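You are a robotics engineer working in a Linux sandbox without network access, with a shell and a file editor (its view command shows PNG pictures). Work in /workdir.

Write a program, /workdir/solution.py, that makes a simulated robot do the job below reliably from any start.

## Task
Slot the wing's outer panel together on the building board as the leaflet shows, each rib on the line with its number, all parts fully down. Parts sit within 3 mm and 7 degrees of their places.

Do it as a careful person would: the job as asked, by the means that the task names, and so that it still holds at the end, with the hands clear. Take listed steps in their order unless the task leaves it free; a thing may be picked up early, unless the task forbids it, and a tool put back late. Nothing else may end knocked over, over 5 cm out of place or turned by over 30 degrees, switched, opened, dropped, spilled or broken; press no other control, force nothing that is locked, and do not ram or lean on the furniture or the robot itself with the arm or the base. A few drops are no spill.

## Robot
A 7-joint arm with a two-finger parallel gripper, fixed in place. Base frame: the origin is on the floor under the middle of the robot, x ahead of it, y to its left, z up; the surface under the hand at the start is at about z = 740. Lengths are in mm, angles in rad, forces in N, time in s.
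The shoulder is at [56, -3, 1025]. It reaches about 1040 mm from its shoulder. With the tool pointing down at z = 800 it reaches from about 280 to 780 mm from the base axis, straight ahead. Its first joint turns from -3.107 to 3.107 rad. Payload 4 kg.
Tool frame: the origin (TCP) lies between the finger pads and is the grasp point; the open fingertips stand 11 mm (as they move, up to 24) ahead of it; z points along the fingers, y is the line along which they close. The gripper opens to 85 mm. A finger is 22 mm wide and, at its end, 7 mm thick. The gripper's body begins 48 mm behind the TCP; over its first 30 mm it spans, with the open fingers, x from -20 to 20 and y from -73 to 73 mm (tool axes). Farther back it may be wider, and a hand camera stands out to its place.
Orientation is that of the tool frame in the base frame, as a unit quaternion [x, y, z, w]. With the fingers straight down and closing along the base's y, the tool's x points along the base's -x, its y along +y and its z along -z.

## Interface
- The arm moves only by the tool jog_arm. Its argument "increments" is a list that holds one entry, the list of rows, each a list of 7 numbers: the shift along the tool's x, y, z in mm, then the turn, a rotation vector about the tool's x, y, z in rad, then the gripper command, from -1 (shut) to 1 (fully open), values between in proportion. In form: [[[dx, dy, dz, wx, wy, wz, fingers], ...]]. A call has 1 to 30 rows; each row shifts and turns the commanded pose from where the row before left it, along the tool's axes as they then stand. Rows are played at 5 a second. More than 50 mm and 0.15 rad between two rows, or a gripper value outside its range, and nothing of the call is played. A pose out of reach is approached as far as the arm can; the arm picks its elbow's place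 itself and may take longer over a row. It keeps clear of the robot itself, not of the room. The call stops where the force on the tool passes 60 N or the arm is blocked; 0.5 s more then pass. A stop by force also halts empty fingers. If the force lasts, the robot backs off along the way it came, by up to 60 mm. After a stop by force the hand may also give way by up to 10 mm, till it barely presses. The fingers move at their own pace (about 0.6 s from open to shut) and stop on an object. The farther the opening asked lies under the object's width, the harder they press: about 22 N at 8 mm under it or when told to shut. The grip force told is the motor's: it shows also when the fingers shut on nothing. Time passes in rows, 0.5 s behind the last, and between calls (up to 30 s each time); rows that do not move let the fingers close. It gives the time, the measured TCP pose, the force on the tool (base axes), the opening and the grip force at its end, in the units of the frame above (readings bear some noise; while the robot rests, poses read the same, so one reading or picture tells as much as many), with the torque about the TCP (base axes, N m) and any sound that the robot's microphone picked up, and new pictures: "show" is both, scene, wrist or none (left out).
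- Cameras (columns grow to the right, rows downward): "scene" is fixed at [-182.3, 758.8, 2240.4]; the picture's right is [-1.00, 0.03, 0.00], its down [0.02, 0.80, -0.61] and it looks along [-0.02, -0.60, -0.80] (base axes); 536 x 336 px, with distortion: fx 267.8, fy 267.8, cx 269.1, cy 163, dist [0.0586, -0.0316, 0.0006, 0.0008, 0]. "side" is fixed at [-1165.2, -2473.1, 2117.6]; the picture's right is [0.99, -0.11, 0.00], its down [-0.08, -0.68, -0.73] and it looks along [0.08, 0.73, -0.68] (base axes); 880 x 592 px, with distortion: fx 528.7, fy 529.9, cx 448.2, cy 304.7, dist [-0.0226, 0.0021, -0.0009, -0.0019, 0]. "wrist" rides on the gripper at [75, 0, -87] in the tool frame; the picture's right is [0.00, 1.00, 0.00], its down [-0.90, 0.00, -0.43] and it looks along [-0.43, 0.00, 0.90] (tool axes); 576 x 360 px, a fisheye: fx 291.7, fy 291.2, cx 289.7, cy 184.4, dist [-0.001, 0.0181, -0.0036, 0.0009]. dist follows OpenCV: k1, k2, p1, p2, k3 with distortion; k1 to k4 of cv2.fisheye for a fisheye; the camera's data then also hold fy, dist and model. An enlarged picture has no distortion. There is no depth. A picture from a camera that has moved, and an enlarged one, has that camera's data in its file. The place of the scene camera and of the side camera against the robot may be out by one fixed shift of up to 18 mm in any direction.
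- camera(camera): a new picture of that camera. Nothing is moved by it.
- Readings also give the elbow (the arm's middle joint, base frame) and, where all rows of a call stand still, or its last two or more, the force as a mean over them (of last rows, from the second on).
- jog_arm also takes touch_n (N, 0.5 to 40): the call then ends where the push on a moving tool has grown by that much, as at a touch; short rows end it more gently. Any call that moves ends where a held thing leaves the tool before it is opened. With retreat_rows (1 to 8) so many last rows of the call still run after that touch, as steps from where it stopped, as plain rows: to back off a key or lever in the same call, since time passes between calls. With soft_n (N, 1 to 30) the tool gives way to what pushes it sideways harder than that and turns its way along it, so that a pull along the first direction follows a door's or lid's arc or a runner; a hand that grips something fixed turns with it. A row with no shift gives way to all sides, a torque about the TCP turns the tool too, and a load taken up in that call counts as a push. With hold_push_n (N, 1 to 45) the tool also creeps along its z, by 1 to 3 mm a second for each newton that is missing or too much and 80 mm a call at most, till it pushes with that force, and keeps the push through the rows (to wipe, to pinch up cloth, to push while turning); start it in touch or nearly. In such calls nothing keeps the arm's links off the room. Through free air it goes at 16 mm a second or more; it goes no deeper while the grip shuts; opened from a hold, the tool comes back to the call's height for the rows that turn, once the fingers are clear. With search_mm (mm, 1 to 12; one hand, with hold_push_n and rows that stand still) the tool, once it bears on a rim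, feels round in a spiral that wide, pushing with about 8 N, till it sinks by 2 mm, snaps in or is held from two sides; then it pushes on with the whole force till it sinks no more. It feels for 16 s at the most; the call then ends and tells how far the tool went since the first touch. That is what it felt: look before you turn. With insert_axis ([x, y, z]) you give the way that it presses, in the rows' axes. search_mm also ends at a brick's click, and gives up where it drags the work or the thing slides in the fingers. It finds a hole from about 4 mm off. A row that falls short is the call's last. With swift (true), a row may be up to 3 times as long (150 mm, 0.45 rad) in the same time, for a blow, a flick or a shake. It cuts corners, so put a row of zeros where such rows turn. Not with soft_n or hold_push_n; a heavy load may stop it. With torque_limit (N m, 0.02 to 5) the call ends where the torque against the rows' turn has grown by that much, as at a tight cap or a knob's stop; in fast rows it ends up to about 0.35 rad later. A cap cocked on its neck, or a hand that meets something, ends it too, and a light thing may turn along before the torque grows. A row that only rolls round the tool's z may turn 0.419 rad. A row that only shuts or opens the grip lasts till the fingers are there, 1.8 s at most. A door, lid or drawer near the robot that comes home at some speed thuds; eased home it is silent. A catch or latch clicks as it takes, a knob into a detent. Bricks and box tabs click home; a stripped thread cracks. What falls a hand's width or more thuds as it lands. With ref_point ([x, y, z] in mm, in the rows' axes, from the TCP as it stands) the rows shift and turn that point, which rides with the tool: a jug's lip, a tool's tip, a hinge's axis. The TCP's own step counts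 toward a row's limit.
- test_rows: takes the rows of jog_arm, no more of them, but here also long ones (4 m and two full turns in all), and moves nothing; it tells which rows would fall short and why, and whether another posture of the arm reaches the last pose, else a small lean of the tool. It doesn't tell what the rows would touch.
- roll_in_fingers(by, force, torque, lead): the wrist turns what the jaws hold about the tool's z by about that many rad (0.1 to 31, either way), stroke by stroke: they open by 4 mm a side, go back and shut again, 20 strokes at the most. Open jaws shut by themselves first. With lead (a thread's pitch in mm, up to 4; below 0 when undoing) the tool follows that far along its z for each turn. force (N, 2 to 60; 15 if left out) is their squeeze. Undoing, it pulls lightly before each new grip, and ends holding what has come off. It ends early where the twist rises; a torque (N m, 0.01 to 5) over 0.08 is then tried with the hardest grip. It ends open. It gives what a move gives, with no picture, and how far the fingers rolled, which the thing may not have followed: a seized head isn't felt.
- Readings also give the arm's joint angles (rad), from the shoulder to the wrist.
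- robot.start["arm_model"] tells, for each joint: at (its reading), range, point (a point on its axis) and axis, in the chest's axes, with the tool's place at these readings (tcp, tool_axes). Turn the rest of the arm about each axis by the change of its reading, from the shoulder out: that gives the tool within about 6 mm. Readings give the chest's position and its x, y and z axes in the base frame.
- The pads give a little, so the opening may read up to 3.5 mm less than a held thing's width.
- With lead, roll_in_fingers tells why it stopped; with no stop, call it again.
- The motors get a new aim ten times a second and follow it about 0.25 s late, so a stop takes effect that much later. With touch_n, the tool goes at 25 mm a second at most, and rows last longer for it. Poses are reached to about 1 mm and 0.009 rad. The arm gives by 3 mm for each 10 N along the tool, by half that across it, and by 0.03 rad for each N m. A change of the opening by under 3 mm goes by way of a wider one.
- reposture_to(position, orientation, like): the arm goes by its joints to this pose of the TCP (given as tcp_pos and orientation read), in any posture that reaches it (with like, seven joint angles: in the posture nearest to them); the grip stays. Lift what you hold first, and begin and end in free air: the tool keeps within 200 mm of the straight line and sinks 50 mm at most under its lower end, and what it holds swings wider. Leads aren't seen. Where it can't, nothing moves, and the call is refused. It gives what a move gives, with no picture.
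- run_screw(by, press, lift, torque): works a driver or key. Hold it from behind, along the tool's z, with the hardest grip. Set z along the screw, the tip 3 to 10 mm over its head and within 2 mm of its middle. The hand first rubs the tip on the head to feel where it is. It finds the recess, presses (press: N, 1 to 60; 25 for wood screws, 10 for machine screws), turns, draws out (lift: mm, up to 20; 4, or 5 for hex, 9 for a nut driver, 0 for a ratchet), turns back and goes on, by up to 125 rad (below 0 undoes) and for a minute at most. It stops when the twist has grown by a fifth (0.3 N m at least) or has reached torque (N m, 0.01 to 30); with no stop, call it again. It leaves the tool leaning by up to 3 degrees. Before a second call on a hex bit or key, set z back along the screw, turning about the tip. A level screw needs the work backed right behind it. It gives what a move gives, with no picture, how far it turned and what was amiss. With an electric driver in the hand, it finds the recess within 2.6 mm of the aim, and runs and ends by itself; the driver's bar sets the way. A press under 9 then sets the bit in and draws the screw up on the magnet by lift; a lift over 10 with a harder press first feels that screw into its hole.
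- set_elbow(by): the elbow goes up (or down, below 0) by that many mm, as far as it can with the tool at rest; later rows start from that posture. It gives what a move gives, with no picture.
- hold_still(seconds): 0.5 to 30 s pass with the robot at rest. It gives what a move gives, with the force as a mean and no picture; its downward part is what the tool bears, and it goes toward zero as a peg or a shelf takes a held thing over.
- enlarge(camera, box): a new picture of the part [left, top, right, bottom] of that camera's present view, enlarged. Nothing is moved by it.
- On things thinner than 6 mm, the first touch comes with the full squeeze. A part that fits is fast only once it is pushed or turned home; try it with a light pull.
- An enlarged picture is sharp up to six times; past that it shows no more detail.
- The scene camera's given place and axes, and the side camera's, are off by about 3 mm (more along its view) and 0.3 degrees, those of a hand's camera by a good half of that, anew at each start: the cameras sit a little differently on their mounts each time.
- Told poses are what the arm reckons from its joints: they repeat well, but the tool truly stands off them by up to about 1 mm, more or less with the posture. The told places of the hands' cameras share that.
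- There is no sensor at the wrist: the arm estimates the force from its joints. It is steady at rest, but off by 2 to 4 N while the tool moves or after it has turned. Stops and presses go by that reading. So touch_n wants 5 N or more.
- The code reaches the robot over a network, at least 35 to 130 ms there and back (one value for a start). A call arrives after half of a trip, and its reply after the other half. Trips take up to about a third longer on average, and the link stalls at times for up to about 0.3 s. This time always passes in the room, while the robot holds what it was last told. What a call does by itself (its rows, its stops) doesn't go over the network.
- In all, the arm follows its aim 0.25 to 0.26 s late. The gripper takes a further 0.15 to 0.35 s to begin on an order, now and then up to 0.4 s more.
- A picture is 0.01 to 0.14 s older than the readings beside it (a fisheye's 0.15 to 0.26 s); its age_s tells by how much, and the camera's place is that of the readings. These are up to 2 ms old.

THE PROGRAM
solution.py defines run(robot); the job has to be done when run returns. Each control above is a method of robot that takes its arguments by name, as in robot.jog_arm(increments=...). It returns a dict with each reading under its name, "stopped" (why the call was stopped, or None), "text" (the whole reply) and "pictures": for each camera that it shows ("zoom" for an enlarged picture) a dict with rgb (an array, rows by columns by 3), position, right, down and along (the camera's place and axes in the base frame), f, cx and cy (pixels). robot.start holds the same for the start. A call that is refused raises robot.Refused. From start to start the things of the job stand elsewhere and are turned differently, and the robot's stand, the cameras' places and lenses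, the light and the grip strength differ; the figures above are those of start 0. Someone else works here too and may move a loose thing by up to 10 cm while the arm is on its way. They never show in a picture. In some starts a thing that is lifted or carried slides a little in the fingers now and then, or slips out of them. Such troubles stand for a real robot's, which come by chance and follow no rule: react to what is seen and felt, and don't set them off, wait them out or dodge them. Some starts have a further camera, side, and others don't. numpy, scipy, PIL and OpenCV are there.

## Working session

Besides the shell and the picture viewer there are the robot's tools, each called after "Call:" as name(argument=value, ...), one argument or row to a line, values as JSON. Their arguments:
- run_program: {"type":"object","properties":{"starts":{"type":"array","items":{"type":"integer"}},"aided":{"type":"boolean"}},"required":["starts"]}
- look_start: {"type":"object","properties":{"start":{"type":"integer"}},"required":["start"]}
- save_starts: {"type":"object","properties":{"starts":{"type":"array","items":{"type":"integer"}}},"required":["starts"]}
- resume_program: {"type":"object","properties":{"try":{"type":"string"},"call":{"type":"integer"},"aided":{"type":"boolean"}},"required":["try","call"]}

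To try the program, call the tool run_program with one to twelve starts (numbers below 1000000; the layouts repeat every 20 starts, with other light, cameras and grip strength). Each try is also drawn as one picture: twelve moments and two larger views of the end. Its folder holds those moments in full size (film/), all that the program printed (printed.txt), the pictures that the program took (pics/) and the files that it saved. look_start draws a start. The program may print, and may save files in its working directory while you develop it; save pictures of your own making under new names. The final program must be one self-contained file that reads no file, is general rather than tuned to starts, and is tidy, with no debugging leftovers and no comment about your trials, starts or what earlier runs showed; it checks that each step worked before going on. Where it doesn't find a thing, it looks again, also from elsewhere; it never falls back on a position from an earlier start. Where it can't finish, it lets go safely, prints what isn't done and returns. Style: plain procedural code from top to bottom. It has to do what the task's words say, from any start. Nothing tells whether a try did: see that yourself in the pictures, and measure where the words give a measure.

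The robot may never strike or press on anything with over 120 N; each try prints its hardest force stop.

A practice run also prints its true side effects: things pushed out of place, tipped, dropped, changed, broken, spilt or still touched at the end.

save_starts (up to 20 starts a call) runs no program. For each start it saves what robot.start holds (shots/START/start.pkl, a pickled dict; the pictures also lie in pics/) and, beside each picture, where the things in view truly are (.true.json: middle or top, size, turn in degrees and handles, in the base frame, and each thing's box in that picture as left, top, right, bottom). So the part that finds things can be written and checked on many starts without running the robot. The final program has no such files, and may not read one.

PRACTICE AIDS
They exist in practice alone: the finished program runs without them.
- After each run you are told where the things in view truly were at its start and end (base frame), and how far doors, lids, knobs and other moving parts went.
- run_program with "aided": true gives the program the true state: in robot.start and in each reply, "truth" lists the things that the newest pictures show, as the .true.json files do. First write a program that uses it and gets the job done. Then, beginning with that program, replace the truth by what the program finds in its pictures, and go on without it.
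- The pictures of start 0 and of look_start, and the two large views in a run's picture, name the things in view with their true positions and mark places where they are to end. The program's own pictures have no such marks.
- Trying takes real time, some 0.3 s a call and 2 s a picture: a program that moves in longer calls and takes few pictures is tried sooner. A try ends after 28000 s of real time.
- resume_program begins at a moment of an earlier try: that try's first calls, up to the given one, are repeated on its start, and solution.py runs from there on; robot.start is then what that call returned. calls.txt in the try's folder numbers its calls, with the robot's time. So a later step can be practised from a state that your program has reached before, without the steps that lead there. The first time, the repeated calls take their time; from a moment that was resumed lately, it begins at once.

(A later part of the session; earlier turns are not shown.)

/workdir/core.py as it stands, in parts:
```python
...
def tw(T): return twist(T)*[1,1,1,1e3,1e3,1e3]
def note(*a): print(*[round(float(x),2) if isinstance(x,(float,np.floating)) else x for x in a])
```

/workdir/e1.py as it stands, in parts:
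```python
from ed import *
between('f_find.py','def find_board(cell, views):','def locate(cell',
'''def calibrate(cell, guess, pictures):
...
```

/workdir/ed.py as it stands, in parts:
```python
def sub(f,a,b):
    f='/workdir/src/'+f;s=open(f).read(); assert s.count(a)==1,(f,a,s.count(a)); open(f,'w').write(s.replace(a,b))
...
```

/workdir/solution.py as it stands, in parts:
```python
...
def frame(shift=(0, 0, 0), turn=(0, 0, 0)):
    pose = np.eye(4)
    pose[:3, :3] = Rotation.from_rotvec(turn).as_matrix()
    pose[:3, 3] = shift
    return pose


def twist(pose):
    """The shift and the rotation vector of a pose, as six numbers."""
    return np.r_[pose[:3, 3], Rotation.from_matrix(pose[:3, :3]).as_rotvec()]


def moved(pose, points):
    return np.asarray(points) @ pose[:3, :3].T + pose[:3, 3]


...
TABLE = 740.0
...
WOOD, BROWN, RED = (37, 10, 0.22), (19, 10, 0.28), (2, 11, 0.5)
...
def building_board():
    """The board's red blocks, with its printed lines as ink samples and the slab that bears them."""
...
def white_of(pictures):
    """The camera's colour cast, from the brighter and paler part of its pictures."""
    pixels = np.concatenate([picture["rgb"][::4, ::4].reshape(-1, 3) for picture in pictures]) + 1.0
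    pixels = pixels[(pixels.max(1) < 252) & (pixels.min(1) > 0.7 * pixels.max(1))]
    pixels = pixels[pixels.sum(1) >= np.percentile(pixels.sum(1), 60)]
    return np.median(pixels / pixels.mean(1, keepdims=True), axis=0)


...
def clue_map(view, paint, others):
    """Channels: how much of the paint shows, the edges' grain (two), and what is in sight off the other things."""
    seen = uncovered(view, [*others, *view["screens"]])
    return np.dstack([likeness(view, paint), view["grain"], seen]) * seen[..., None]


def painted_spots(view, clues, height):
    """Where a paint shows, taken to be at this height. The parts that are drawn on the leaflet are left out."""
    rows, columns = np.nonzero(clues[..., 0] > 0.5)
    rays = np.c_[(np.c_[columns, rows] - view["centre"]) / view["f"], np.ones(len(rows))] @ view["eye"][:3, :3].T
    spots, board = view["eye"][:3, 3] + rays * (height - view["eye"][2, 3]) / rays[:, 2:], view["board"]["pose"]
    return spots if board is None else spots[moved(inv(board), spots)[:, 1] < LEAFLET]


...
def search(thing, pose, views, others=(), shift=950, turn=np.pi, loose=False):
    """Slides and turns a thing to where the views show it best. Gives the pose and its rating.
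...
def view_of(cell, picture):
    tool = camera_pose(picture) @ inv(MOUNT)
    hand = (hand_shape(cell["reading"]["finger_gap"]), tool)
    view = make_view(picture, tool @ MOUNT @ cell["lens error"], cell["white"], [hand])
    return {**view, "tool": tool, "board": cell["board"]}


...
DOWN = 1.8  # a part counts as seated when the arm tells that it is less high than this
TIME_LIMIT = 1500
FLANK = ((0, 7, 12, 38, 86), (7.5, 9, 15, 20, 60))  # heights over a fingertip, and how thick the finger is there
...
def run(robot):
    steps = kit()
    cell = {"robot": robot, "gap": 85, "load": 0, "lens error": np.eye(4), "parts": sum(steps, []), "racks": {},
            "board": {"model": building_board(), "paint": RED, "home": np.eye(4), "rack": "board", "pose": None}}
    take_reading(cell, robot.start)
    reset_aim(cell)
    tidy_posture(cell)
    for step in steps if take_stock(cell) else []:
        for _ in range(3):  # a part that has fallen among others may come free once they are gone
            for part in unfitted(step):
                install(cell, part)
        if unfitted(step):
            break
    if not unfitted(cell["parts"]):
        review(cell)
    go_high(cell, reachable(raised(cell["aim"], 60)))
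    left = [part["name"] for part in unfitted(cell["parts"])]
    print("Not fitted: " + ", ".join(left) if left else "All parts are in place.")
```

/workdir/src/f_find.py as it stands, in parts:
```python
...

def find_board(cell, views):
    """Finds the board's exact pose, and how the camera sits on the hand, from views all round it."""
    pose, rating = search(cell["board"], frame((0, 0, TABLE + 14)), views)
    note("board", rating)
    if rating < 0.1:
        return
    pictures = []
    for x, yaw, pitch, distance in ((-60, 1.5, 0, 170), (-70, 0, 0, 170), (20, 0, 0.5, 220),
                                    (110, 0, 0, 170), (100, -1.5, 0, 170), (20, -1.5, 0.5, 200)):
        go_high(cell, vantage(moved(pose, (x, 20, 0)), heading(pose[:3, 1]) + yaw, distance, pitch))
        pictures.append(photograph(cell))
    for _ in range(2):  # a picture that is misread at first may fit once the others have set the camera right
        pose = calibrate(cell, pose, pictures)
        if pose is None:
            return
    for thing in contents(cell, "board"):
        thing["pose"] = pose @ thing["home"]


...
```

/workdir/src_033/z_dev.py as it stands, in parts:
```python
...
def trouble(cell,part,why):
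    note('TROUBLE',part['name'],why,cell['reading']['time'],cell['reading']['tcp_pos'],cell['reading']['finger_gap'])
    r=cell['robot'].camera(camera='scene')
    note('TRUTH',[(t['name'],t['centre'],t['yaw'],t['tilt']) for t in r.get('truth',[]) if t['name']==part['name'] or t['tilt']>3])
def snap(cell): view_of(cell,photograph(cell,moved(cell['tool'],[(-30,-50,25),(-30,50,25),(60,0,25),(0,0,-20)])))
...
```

```bash
cd /workdir && ls runs/034_start219/pics | head -40 | tr '\n' ' '; echo; cut -c1-110 runs/034_start219/calls.txt | head -12; ls runs/034_start212/pics | tail -6 | tr '\n' ' '; python3 - <<'E'
import glob,cv2,numpy as np
def sheet(fs,cols,w,h,out,labels=None):
    ims=[]
    for i,f in enumerate(fs):
        im=cv2.resize(cv2.imread(f),(w,h),interpolation=cv2.INTER_AREA)
        if labels: cv2.putText(im,labels[i],(4,20),0,0.7,(255,0,255),2)
        ims.append(im)
    while len(ims)%cols: ims.append(ims[0]*0)
    cv2.imwrite(out,np.vstack([np.hstack(ims[i:i+cols]) for i in range(0,len(ims),cols)]))
fs=[f for f in sorted(glob.glob('runs/034_start219/pics/*.png')+glob.glob('runs/034_start219/pics/*.jpg')) if 'zoom' in f]
sheet(fs,4,320,288,'pics/s219.png')
ns=[n for n in range(212,224) if n!=219]
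fs=[[f for f in sorted(glob.glob(f'runs/034_start{n}/pics/*zoom*')) if not f.endswith('json')] for n in ns]
print([len(f) for f in fs])
sheet([f[-4] for f in fs],3,560,330,'pics/ends.png',[str(n) for n in ns])
E
```

```text
000_scene.json 000_scene.png 000_side.json 000_side.png 000_wrist.json 000_wrist.png 005_zoom.json 005_zoom.png 008_zoom.json 008_zoom.png 011_zoom.json 011_zoom.png 013_zoom.json 013_zoom.png 016_zoom.json 016_zoom.png 018_zoom.json 018_zoom.png 021_zoom.json 021_zoom.png 023_zoom.json 023_zoom.png 026_zoom.json 026_zoom.png 028_zoom.json 028_zoom.png 031_zoom.json 031_zoom.png 033_zoom.json 033_zoom.png 
1 5.5 s jog_arm
2 7.1 s reposture_to
3 10.3 s jog_arm
4 11.0 s enlarge
5 13.4 s jog_arm
6 14.1 s enlarge
7 16.3 s jog_arm
8 17.0 s enlarge
9 19.3 s jog_arm
10 20.1 s enlarge
11 25.9 s jog_arm
12 26.6 s enlarge
493_zoom.json 493_zoom.png 495_zoom.json 495_zoom.png 497_zoom.json 497_zoom.png [91, 82, 82, 82, 83, 85, 103, 82, 83, 86, 82]
```

View /workdir/pics/s219.png

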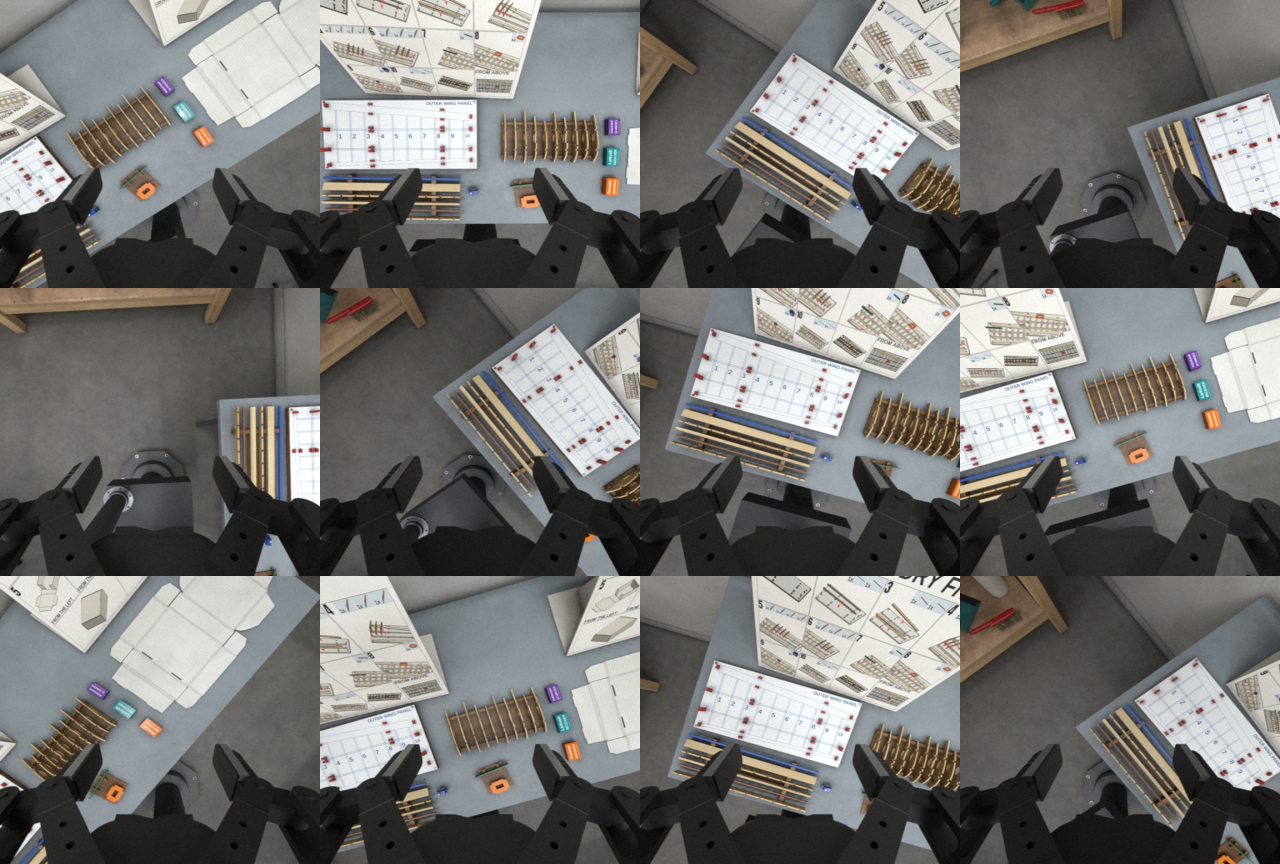

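View /workdir/pics/ends.png

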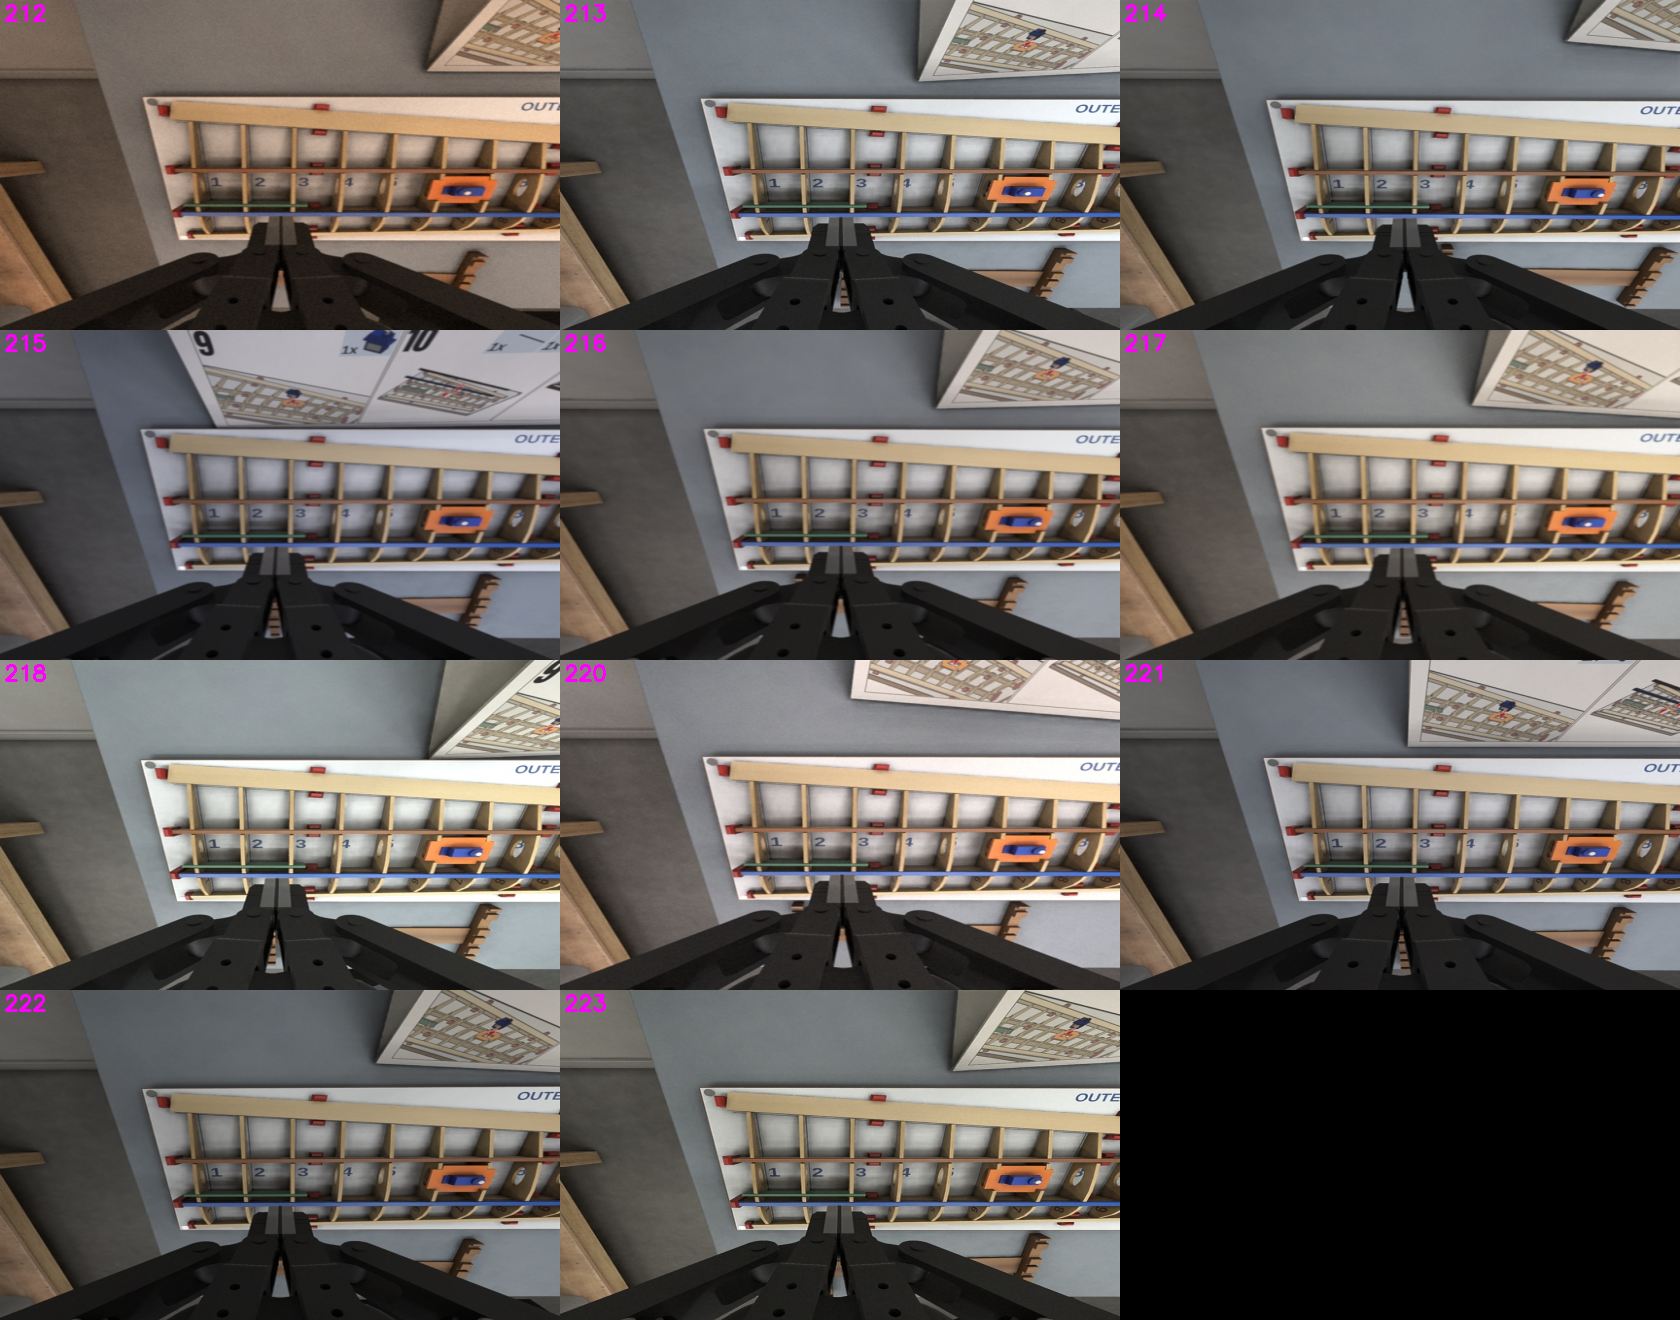

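```bash
cd /workdir && sed -n 1,85p src/d_search.py; cat $(ls runs/034_start219/pics/*zoom*.json | head -1) | tr -d ' \n' | cut -c1-500
```

```text
def thinned(samples, count):
    return samples[np.random.default_rng(0).permutation(len(samples))[:count]]


def top_marks(model, pose, count):
    """What a model shows from above, about its middle: points on it, points just off it, and weighted edges."""
    skin, edges, up, itself = model["skin"], model["edges"], pose[2, :3], [(model, np.eye(4))]
    skin = thinned(skin[skin[:, 1] @ up > 0.5], 3 * count)
    on = skin[~hidden(skin[:, 0] + 0.5 * skin[:, 1], 1e4 * up, itself), 0][:count]
    edges = edges[((edges[:, 2:] @ up).max(1) > 0.5) & ((edges[:, 2:] @ up).min(1) < 0.5)]
    edges = edges[~hidden(edges[:, 0] + 0.5 * (edges[:, 2] + edges[:, 3]), 1e4 * up, itself)]
    lengthwise = abs(edges[:, 1, 0]) > 0.5
    kinds = [thinned(edges[lengthwise], count), thinned(edges[~lengthwise], count // 2)]
    weights = np.concatenate([np.full(len(kind), share / max(1, len(kind))) for kind, share in zip(kinds, (0.6, 0.4))])
    edges = np.concatenate(kinds)
    off = edges[:, 0] + 3 * unit(np.cross(up, np.cross(edges[:, 2] + edges[:, 3], up)))
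    off = thinned(off[~hidden(off - 30 * up, 1e4 * up, itself)], count // 2)
    return {"points": np.concatenate([on, off, edges[:, 0], edges[:, 0] + edges[:, 1]]) - model["middle"],
            "cuts": np.cumsum([len(on), len(off), len(edges)]), "weights": weights}


def uncovered(view, obstacles):
    """1 for the pixels that are clear of the obstacles and of a border round them, else 0."""
    free = np.ones(view["size"][::-1], np.float32)
    for model, pose in obstacles:
        for solid in model["solids"]:
            corners = moved(inv(view["eye"]) @ pose, solid["corners"])
            hull = cv2.convexHull(to_pixels(view, corners).clip(-2e4, 2e4).round().astype(np.int32))
            border = int(3 * view["f"] / max(150, corners[:, 2].mean())) + 1
            cv2.polylines(cv2.fillConvexPoly(free, hull, 0), [hull], True, 0, border)
    return free


def clue_map(view, paint, others):
    """Channels: how much of the paint shows, the edges' grain (two), and what is in sight off the other things."""
    seen = uncovered(view, [*others, *view["screens"]])
    return np.dstack([likeness(view, paint), view["grain"], seen]) * seen[..., None]


def painted_spots(view, clues, height):
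    """Where a paint shows, taken to be at this height. The parts that are drawn on the leaflet are left out."""
    rows, columns = np.nonzero(clues[..., 0] > 0.5)
    rays = np.c_[(np.c_[columns, rows] - view["centre"]) / view["f"], np.ones(len(rows))] @ view["eye"][:3, :3].T
    spots, board = view["eye"][:3, 3] + rays * (height - view["eye"][2, 3]) / rays[:, 2:], view["board"]["pose"]
    return spots if board is None else spots[moved(inv(board), spots)[:, 1] < LEAFLET]


def place_of(model, pose):
    """A pose as the search handles it: the x, y and z of the model's middle, then yaw, pitch and roll."""
    return np.r_[moved(pose, model["middle"]), Rotation.from_matrix(pose[:3, :3]).as_euler("ZYX")]


def pose_at(model, place):
    return frame(place[:3], Rotation.from_euler("ZYX", place[3:]).as_rotvec()) @ frame(-model["middle"])


def ratings(marks, places, views, maps):
    """How well the marks suit the views at each of the places."""
    on, off, edges = marks["cuts"]
    result = []
    for batch in np.array_split(places, len(places) // 4000 + 1):
        turns = Rotation.from_euler("ZYX", batch[:, 3:]).as_matrix()
        world = (marks["points"] @ turns.swapaxes(1, 2) + batch[:, None, :3]).astype(np.float32)
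        paint, grain, seen = 0, 0, 0
        for view, clues in zip(views, maps):
            pixels = to_pixels(view, moved(inv(view["eye"]).astype(np.float32), world))
            found = values_at(clues, pixels[:, :edges])
            ax, ay = np.moveaxis(pixels[:, edges:] - pixels[:, off:edges], -1, 0)
            across = (ay * ay - ax * ax) * found[:, off:, 1] - 2 * ax * ay * found[:, off:, 2]
            paint, grain, seen = paint + found[..., 0], grain + across / (ax * ax + ay * ay + 1e-9), seen + found[..., 3]
        paint, grain, seen = paint / seen.clip(1), grain / seen[:, off:].clip(1), seen.clip(0, 1)
        colour = paint[:, :on].mean(1) - 0.4 * paint[:, on:off].mean(1)
        shown = 0.3 + 0.7 * seen.mean(1)
        result.append(colour.clip(0) / shown * (0.3 + grain @ marks["weights"] / shown))
    return np.concatenate(result)


def leaders(places, scores, apart, count):
    """The best places that are not too like one another."""
    order = np.argsort(-scores)
    return order[np.sort(np.unique(np.rint(places[order] / apart), axis=0, return_index=True)[1])[:count]]


{"position":[447.7,-273.4,1217.8],"right":[-0.5749,-0.8182,-0.0044],"down":[-0.8175,0.574,0.0472],"along":[-0.036,0.0307,-0.9989],"f":296.4,"cx":289.2,"cy":296.4,"age_s":0.187}
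```

```bash
cd /workdir && cat > b219.py <<'E'
import glob,json,numpy as np,cv2
from multiprocessing import Pool
import solution as S
from solution import *
np.set_printoptions(suppress=True,precision=2,linewidth=200)
def load(f):
    d=json.load(open(f));d['rgb']=cv2.imread(f[:-4]+'png')[...,::-1].copy();return d
P=[load(f) for f in sorted(glob.glob('runs/034_start219/pics/*zoom.json'))]
board={"model":building_board(),"paint":RED,"home":np.eye(4),"rack":"board","pose":None}
cell={"lens error":np.eye(4),"white":white_of(P[:4]),'reading':{'finger_gap':85},"board":board}
def one(k):
    V=[view_of(cell,p) for p in P[4*k:4*k+4]]
    a,r=search(board,frame((0,0,TABLE+14)),V)
    true=frame((509,225,754),(0,0,-np.pi/2))
    b,r2=search(board,true,V,shift=45,turn=0.05)
    sp=np.concatenate([painted_spots(v,clue_map(v,RED,()),770) for v in V]);sp=sp[norm(sp[:,:2],axis=1)<950]
    q=moved(inv(b),sp);on=(abs(q[:,0])<230)&(q[:,1]>-70)&(q[:,1]<160)
    return k,twist(a),round(r,3),twist(b),round(r2,3),len(sp),int(on.sum())
if __name__=='__main__':
    print(cell['white'])
    with Pool(3) as p:
        for r in p.map(one,range(3)): print(*r)
E
OMP_NUM_THREADS=1 timeout 60 python3 b219.py; grep -h "\] board" runs/0[23]*/notes.txt | awk '{print $3}' | sort -n | tr '\n' ' '
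```

```text
[0.99 1.01 1.01]
0 [311.61 991.19 754.    -0.    -0.    -2.43] 0.093 [510.37 227.39 754.     0.     0.    -1.56] 0.184 3038 1663
1 [237.05 892.62 754.     0.     0.     1.5 ] 0.083 [509.46 226.75 754.     0.     0.    -1.56] 0.193 3366 1966
2 [276.99 949.56 754.     0.     0.     1.51] 0.084 [510.46 229.23 754.     0.     0.    -1.56] 0.196 2318 971
0.09 0.09 0.09 0.28 0.3 0.35 0.36 0.37 0.4 0.41 0.41 0.42 0.42 0.44 0.44 0.44 0.45 0.45 0.47 0.47 0.49 0.49 0.49 0.51 0.51 0.52 0.53 0.53 0.53 0.54 0.55 0.55 0.55 0.57 0.57 0.58 0.58 0.59 0.59 0.59 0.6 0.6 0.6 0.6 0.61 0.62 0.63 0.63 0.63 0.63 0.64 0.64 0.64 0.64 0.64 0.64 0.66 0.66 0.66 0.67 0.67 0.67 0.68 0.68 0.68 0.68 0.68 0.69 0.69 0.7 0.7 0.71 0.71 0.71 0.71 0.71 0.72 0.72 0.73 0.74 0.74 0.75 0.76 0.76 0.78 0.8 
```

```bash
cd /workdir && cp -r src src_034 && cat > e3.py <<'E'
from ed import *
sub('f_find.py','''def find_board(cell, views):
''','''def spot_board(board, views):
    """The board's rough pose and its rating. A poor match may be another red thing, so the search goes on past it."""
    found = []
    while len(found) < 4 and all(rating < 0.15 for _, rating in found):
        ruled_out = [(board["model"]["slab"], pose) for pose, _ in found]
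        found.append(search(board, frame((0, 0, TABLE + 14)), views, ruled_out))
    return max(found, key=lambda result: result[1])


def find_board(cell, views):
''')
sub('f_find.py','''    pose, rating = search(cell["board"], frame((0, 0, TABLE + 14)), views)
''','''    pose, rating = spot_board(cell["board"], views)
''')
E
python3 e3.py && ./final.sh 2>&1 | tail -2; cp solution.py final_035.py; diff final_034.py final_035.py; cat > b2.py <<'E'
import glob,json,numpy as np,cv2
from multiprocessing import Pool
import solution as S
from solution import *
np.set_printoptions(suppress=True,precision=2,linewidth=200)
def load(f):
    d=json.load(open(f));d['rgb']=cv2.imread(f[:-4]+'png')[...,::-1].copy();return d
board={"model":building_board(),"paint":RED,"home":np.eye(4),"rack":"board","pose":None}
_s=S.search;N=[]
def counted(*a,**k): N.append(1);return _s(*a,**k)
S.search=counted
def one(a):
    run,k=a;N.clear()
    fs=sorted(glob.glob(f'runs/{run}/pics/*zoom.json'))
    cell={"lens error":np.eye(4),"white":white_of([load(f) for f in fs[:4]]),'reading':{'finger_gap':85},"board":board}
    p,r=spot_board(board,[view_of(cell,load(f)) for f in fs[4*k:4*k+4]])
    return run,k,twist(p),round(r,2),'searches',len(N)
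if __name__=='__main__':
    import sys
    jobs=[(r,k) for r in ['034_start219',*sys.argv[1:]] for k in range(3)]+[(f'034_start{n}',0) for n in range(212,224) if n!=219]
    with Pool(4) as p:
        for r in p.imap(one,jobs): print(*r,flush=True)
E
OMP_NUM_THREADS=1 timeout 80 python3 b2.py $(grep -l "\] board 0.09" runs/0[23]*/notes.txt | cut -d/ -f2)
```

```text
 1565 10617 78790 solution.py
1
775a776,784
> def spot_board(board, views):
>     """The board's rough pose and its rating. A poor match may be another red thing, so the search goes on past it."""
>     found = []
>     while len(found) < 4 and all(rating < 0.15 for _, rating in found):
>         ruled_out = [(board["model"]["slab"], pose) for pose, _ in found]
>         found.append(search(board, frame((0, 0, TABLE + 14)), views, ruled_out))
>     return max(found, key=lambda result: result[1])
> 
> 
778c787
<     pose, rating = search(cell["board"], frame((0, 0, TABLE + 14)), views)
---
>     pose, rating = spot_board(cell["board"], views)
034_start219 0 [510.35 227.48 754.     0.     0.    -1.56] 0.18 searches 2
034_start219 1 [509.5  226.91 754.     0.     0.    -1.56] 0.19 searches 2
034_start219 2 [510.53 229.3  754.     0.     0.    -1.56] 0.2 searches 3
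030_start142 0 [507.66 174.92 754.     0.     0.    -1.56] 0.26 searches 2
030_start142 1 [506.37 175.01 754.     0.     0.    -1.56] 0.28 searches 1
030_start142 2 [508.62 176.55 754.     0.     0.    -1.57] 0.33 searches 1
030_start159 0 [510.43 226.03 754.     0.     0.    -1.57] 0.38 searches 2
030_start159 1 [510.03 225.73 754.     0.     0.    -1.57] 0.37 searches 1
030_start159 2 [509.95 225.05 754.     0.     0.    -1.57] 0.64 searches 1
033_start202 0 [507.85 173.6  754.     0.     0.    -1.57] 0.41 searches 2
033_start202 1 [506.95 173.37 754.     0.     0.    -1.57] 0.47 searches 1
033_start202 2 [508.48 173.96 754.     0.     0.    -1.57] 0.66 searches 1
034_start212 0 [508.86 274.86 754.     0.     0.    -1.57] 0.59 searches 1
034_start213 0 [200.24 586.45 754.     0.     0.    -0.78] 0.76 searches 1
034_start214 0 [380.66 550.01 754.     0.     0.    -0.79] 0.67 searches 1
034_start215 0 [341.67 586.9  754.     0.     0.    -0.78] 0.37 searches 1
034_start216 0 [306.51 554.97 754.     0.     0.    -0.78] 0.59 searches 1
034_start217 0 [377.61 481.62 754.     0.     0.    -0.78] 0.64 searches 1
034_start218 0 [341.93 445.17 754.     0.     0.    -0.78] 0.66 searches 1
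034_start220 0 [510.22  75.   754.     0.     0.    -1.57] 0.51 searches 1
034_start221 0 [379.94 553.43 754.     0.     0.    -0.79] 0.78 searches 1
034_start222 0 [506.37 175.55 754.     0.     0.    -1.56] 0.56 searches 1
034_start223 0 [201.27 589.02 754.     0.     0.    -0.78] 0.73 searches 1
```

```bash
cd /workdir && sed 's/^TIME_LIMIT = 1500/TIME_LIMIT = 300/' final_035.py > solution.py && diff final_035.py solution.py
```

```text
1028c1028
< TIME_LIMIT = 1500
---
> TIME_LIMIT = 300
```

Call:
resume_program(
  try="034_start219",
  call=2,
)

```text
start 219: the program crashed; ended at 11 s after 1 calls; force stops 0; side effects: none; picture: runs/035_start219/film.png
truly, at the start (base frame, mm): main spar middle [292.0, 253.0, 761.0], turned -91.0 degrees; thin spar cap middle [314.0, 253.0, 754.0], turned -91.0 degrees; leading edge middle [337.0, 252.0, 758.0], turned -91.0 degrees; rear spar middle [361.0, 252.0, 758.0], turned -91.0 degrees; trailing edge middle [389.0, 251.0, 757.0], turned -91.0 degrees; top spar middle [416.0, 251.0, 755.0], turned -91.0 degrees; wing rib middle [544.0, -71.0, 761.0], turned -90.0 degrees; wing rib middle [539.0, -99.0, 761.0], turned -90.0 degrees; wing rib middle [547.0, -127.0, 761.0], turned -90.0 degrees; wing rib middle [541.0, -155.0, 761.0], turned -90.0 degrees; wing rib middle [536.0, -183.0, 761.0], turned -90.0 degrees; wing rib middle [544.0, -211.0, 761.0], turned -90.0 degrees; wing rib middle [539.0, -239.0, 761.0], turned -90.0 degrees; wing rib middle [545.0, -267.0, 761.0], turned -90.0 degrees; wing rib middle [537.0, -295.0, 761.0], turned -90.0 degrees; wing rib middle [541.0, -323.0, 761.0], turned -90.0 degrees
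truly, at the end (base frame, mm): main spar middle [292.0, 253.0, 761.0], turned -91.0 degrees; thin spar cap middle [314.0, 253.0, 754.0], turned -91.0 degrees; leading edge middle [337.0, 252.0, 758.0], turned -91.0 degrees; rear spar middle [361.0, 252.0, 758.0], turned -91.0 degrees; trailing edge middle [389.0, 251.0, 757.0], turned -91.0 degrees; top spar middle [416.0, 251.0, 755.0], turned -91.0 degrees; wing rib middle [544.0, -71.0, 761.0], turned -90.0 degrees; wing rib middle [539.0, -99.0, 761.0], turned -90.0 degrees; wing rib middle [547.0, -127.0, 761.0], turned -90.0 degrees; wing rib middle [541.0, -155.0, 761.0], turned -90.0 degrees; wing rib middle [536.0, -183.0, 761.0], turned -90.0 degrees; wing rib middle [544.0, -211.0, 761.0], turned -90.0 degrees; wing rib middle [539.0, -239.0, 761.0], turned -90.0 degrees; wing rib middle [545.0, -267.0, 761.0], turned -90.0 degrees; wing rib middle [537.0, -295.0, 761.0], turned -90.0 degrees; wing rib middle [541.0, -323.0, 761.0], turned -90.0 degrees
Traceback (most recent call last):
  File "solution.py", line 1555, in run
    for step in steps if take_stock(cell) else []:
                         ~~~~~~~~~~^^^^^^
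  File "solution.py", line 859, in take_stock
    views = survey(cell, *fan)
  File "solution.py", line 749, in survey
    pictures.append(photograph(cell))
                    ~~~~~~~~~~^^^^^^
  File "solution.py", line 663, in photograph
    lens = cell["robot"].start["pictures"]["wrist"]
           ~~~~~~~~~~~~~~~~~~~~~~~~~~~~~~~^^^^^^^^^
KeyError: 'wrist'
```

```bash
cd /workdir && cp final_035.py solution.py && python3 -c "import solution; print(solution.TIME_LIMIT)" && grep -c "note(\|tw(\|snap(\|trouble(\|open(\|pickle\|truth" solution.py; diff final_034.py solution.py | grep -c '^[<>]'; ls -d runs/035*; grep "^TIME_LIMIT" runs/035*/solution.py
```

```text
1500
0
11
runs/035_start219
TIME_LIMIT = 300
```

```bash
cd /workdir && sed 's/^TIME_LIMIT = 1500/TIME_LIMIT = 300/' final_035.py > solution.py
```

```text
(no output)
```

Call:
resume_program(
  try="034_start219",
  call=0,
)

```text
refused: call: 1 to 27 in that try
```

```bash
cd /workdir && cp final_035.py solution.py && python3 -c "import solution; print(solution.TIME_LIMIT)"; diff final_034.py solution.py | grep -c '^[<>]'
```

```text
1500
11
```

```bash
cd /workdir && sed -e 's/^TIME_LIMIT = 1500/TIME_LIMIT = 300/' -e 's/^    steps = kit()$/    robot.start["pictures"] = robot.camera(camera="wrist")["pictures"]\n    steps = kit()/' final_035.py > solution.py; diff final_035.py solution.py
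```

```text
1028c1028
< TIME_LIMIT = 1500
---
> TIME_LIMIT = 300
1548a1549
>     robot.start["pictures"] = robot.camera(camera="wrist")["pictures"]
```

Call:
resume_program(
  try="034_start219",
  call=2,
)

```text
start 219: the program ran to its end; ended at 314 s after 179 calls; force stops 0; side effects: none; picture: runs/036_start219/film.png
truly, at the start (base frame, mm): main spar middle [292.0, 253.0, 761.0], turned -91.0 degrees; thin spar cap middle [314.0, 253.0, 754.0], turned -91.0 degrees; leading edge middle [337.0, 252.0, 758.0], turned -91.0 degrees; rear spar middle [361.0, 252.0, 758.0], turned -91.0 degrees; trailing edge middle [389.0, 251.0, 757.0], turned -91.0 degrees; top spar middle [416.0, 251.0, 755.0], turned -91.0 degrees; wing rib middle [544.0, -71.0, 761.0], turned -90.0 degrees; wing rib middle [539.0, -99.0, 761.0], turned -90.0 degrees; wing rib middle [547.0, -127.0, 761.0], turned -90.0 degrees; wing rib middle [541.0, -155.0, 761.0], turned -90.0 degrees; wing rib middle [536.0, -183.0, 761.0], turned -90.0 degrees; wing rib middle [544.0, -211.0, 761.0], turned -90.0 degrees; wing rib middle [539.0, -239.0, 761.0], turned -90.0 degrees; wing rib middle [545.0, -267.0, 761.0], turned -90.0 degrees; wing rib middle [537.0, -295.0, 761.0], turned -90.0 degrees; wing rib middle [541.0, -323.0, 761.0], turned -90.0 degrees
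truly, at the end (base frame, mm): main spar middle [509.0, 225.0, 764.0], turned -90.0 degrees; thin spar cap middle [314.0, 252.0, 754.0], turned -91.0 degrees; leading edge middle [467.0, 224.0, 761.0], turned -88.0 degrees; rear spar middle [571.0, 225.0, 761.0], turned -90.0 degrees; trailing edge middle [628.0, 225.0, 760.0], turned -95.0 degrees; top spar middle [416.0, 251.0, 755.0], turned -91.0 degrees; wing rib middle [544.0, -71.0, 761.0], turned -90.0 degrees; wing rib middle [539.0, -99.0, 761.0], turned -90.0 degrees; wing rib middle [549.0, 405.0, 769.0], turned -90.0 degrees; wing rib middle [541.0, -155.0, 761.0], turned -90.0 degrees; wing rib middle [536.0, -183.0, 761.0], turned -90.0 degrees; wing rib middle [547.0, 325.0, 769.0], turned -90.0 degrees; wing rib middle [539.0, -239.0, 761.0], turned -90.0 degrees; wing rib middle [548.0, 365.0, 769.0], turned -90.0 degrees; wing rib middle [537.0, -295.0, 761.0], turned -90.0 degrees; wing rib middle [541.0, -323.0, 761.0], turned -90.0 degrees
Not fitted: rib 3, rib 4, rib 5, rib 6, rib 7, rib 8, rib 9, rib 10, brace, servo tray, servo, top spar, thin spar cap
```

```bash
cd /workdir && cp final_035.py solution.py && python3 -c "import solution; print(solution.TIME_LIMIT)"; diff final_034.py solution.py | grep -c '^[<>]'
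```

```text
1500
11
```

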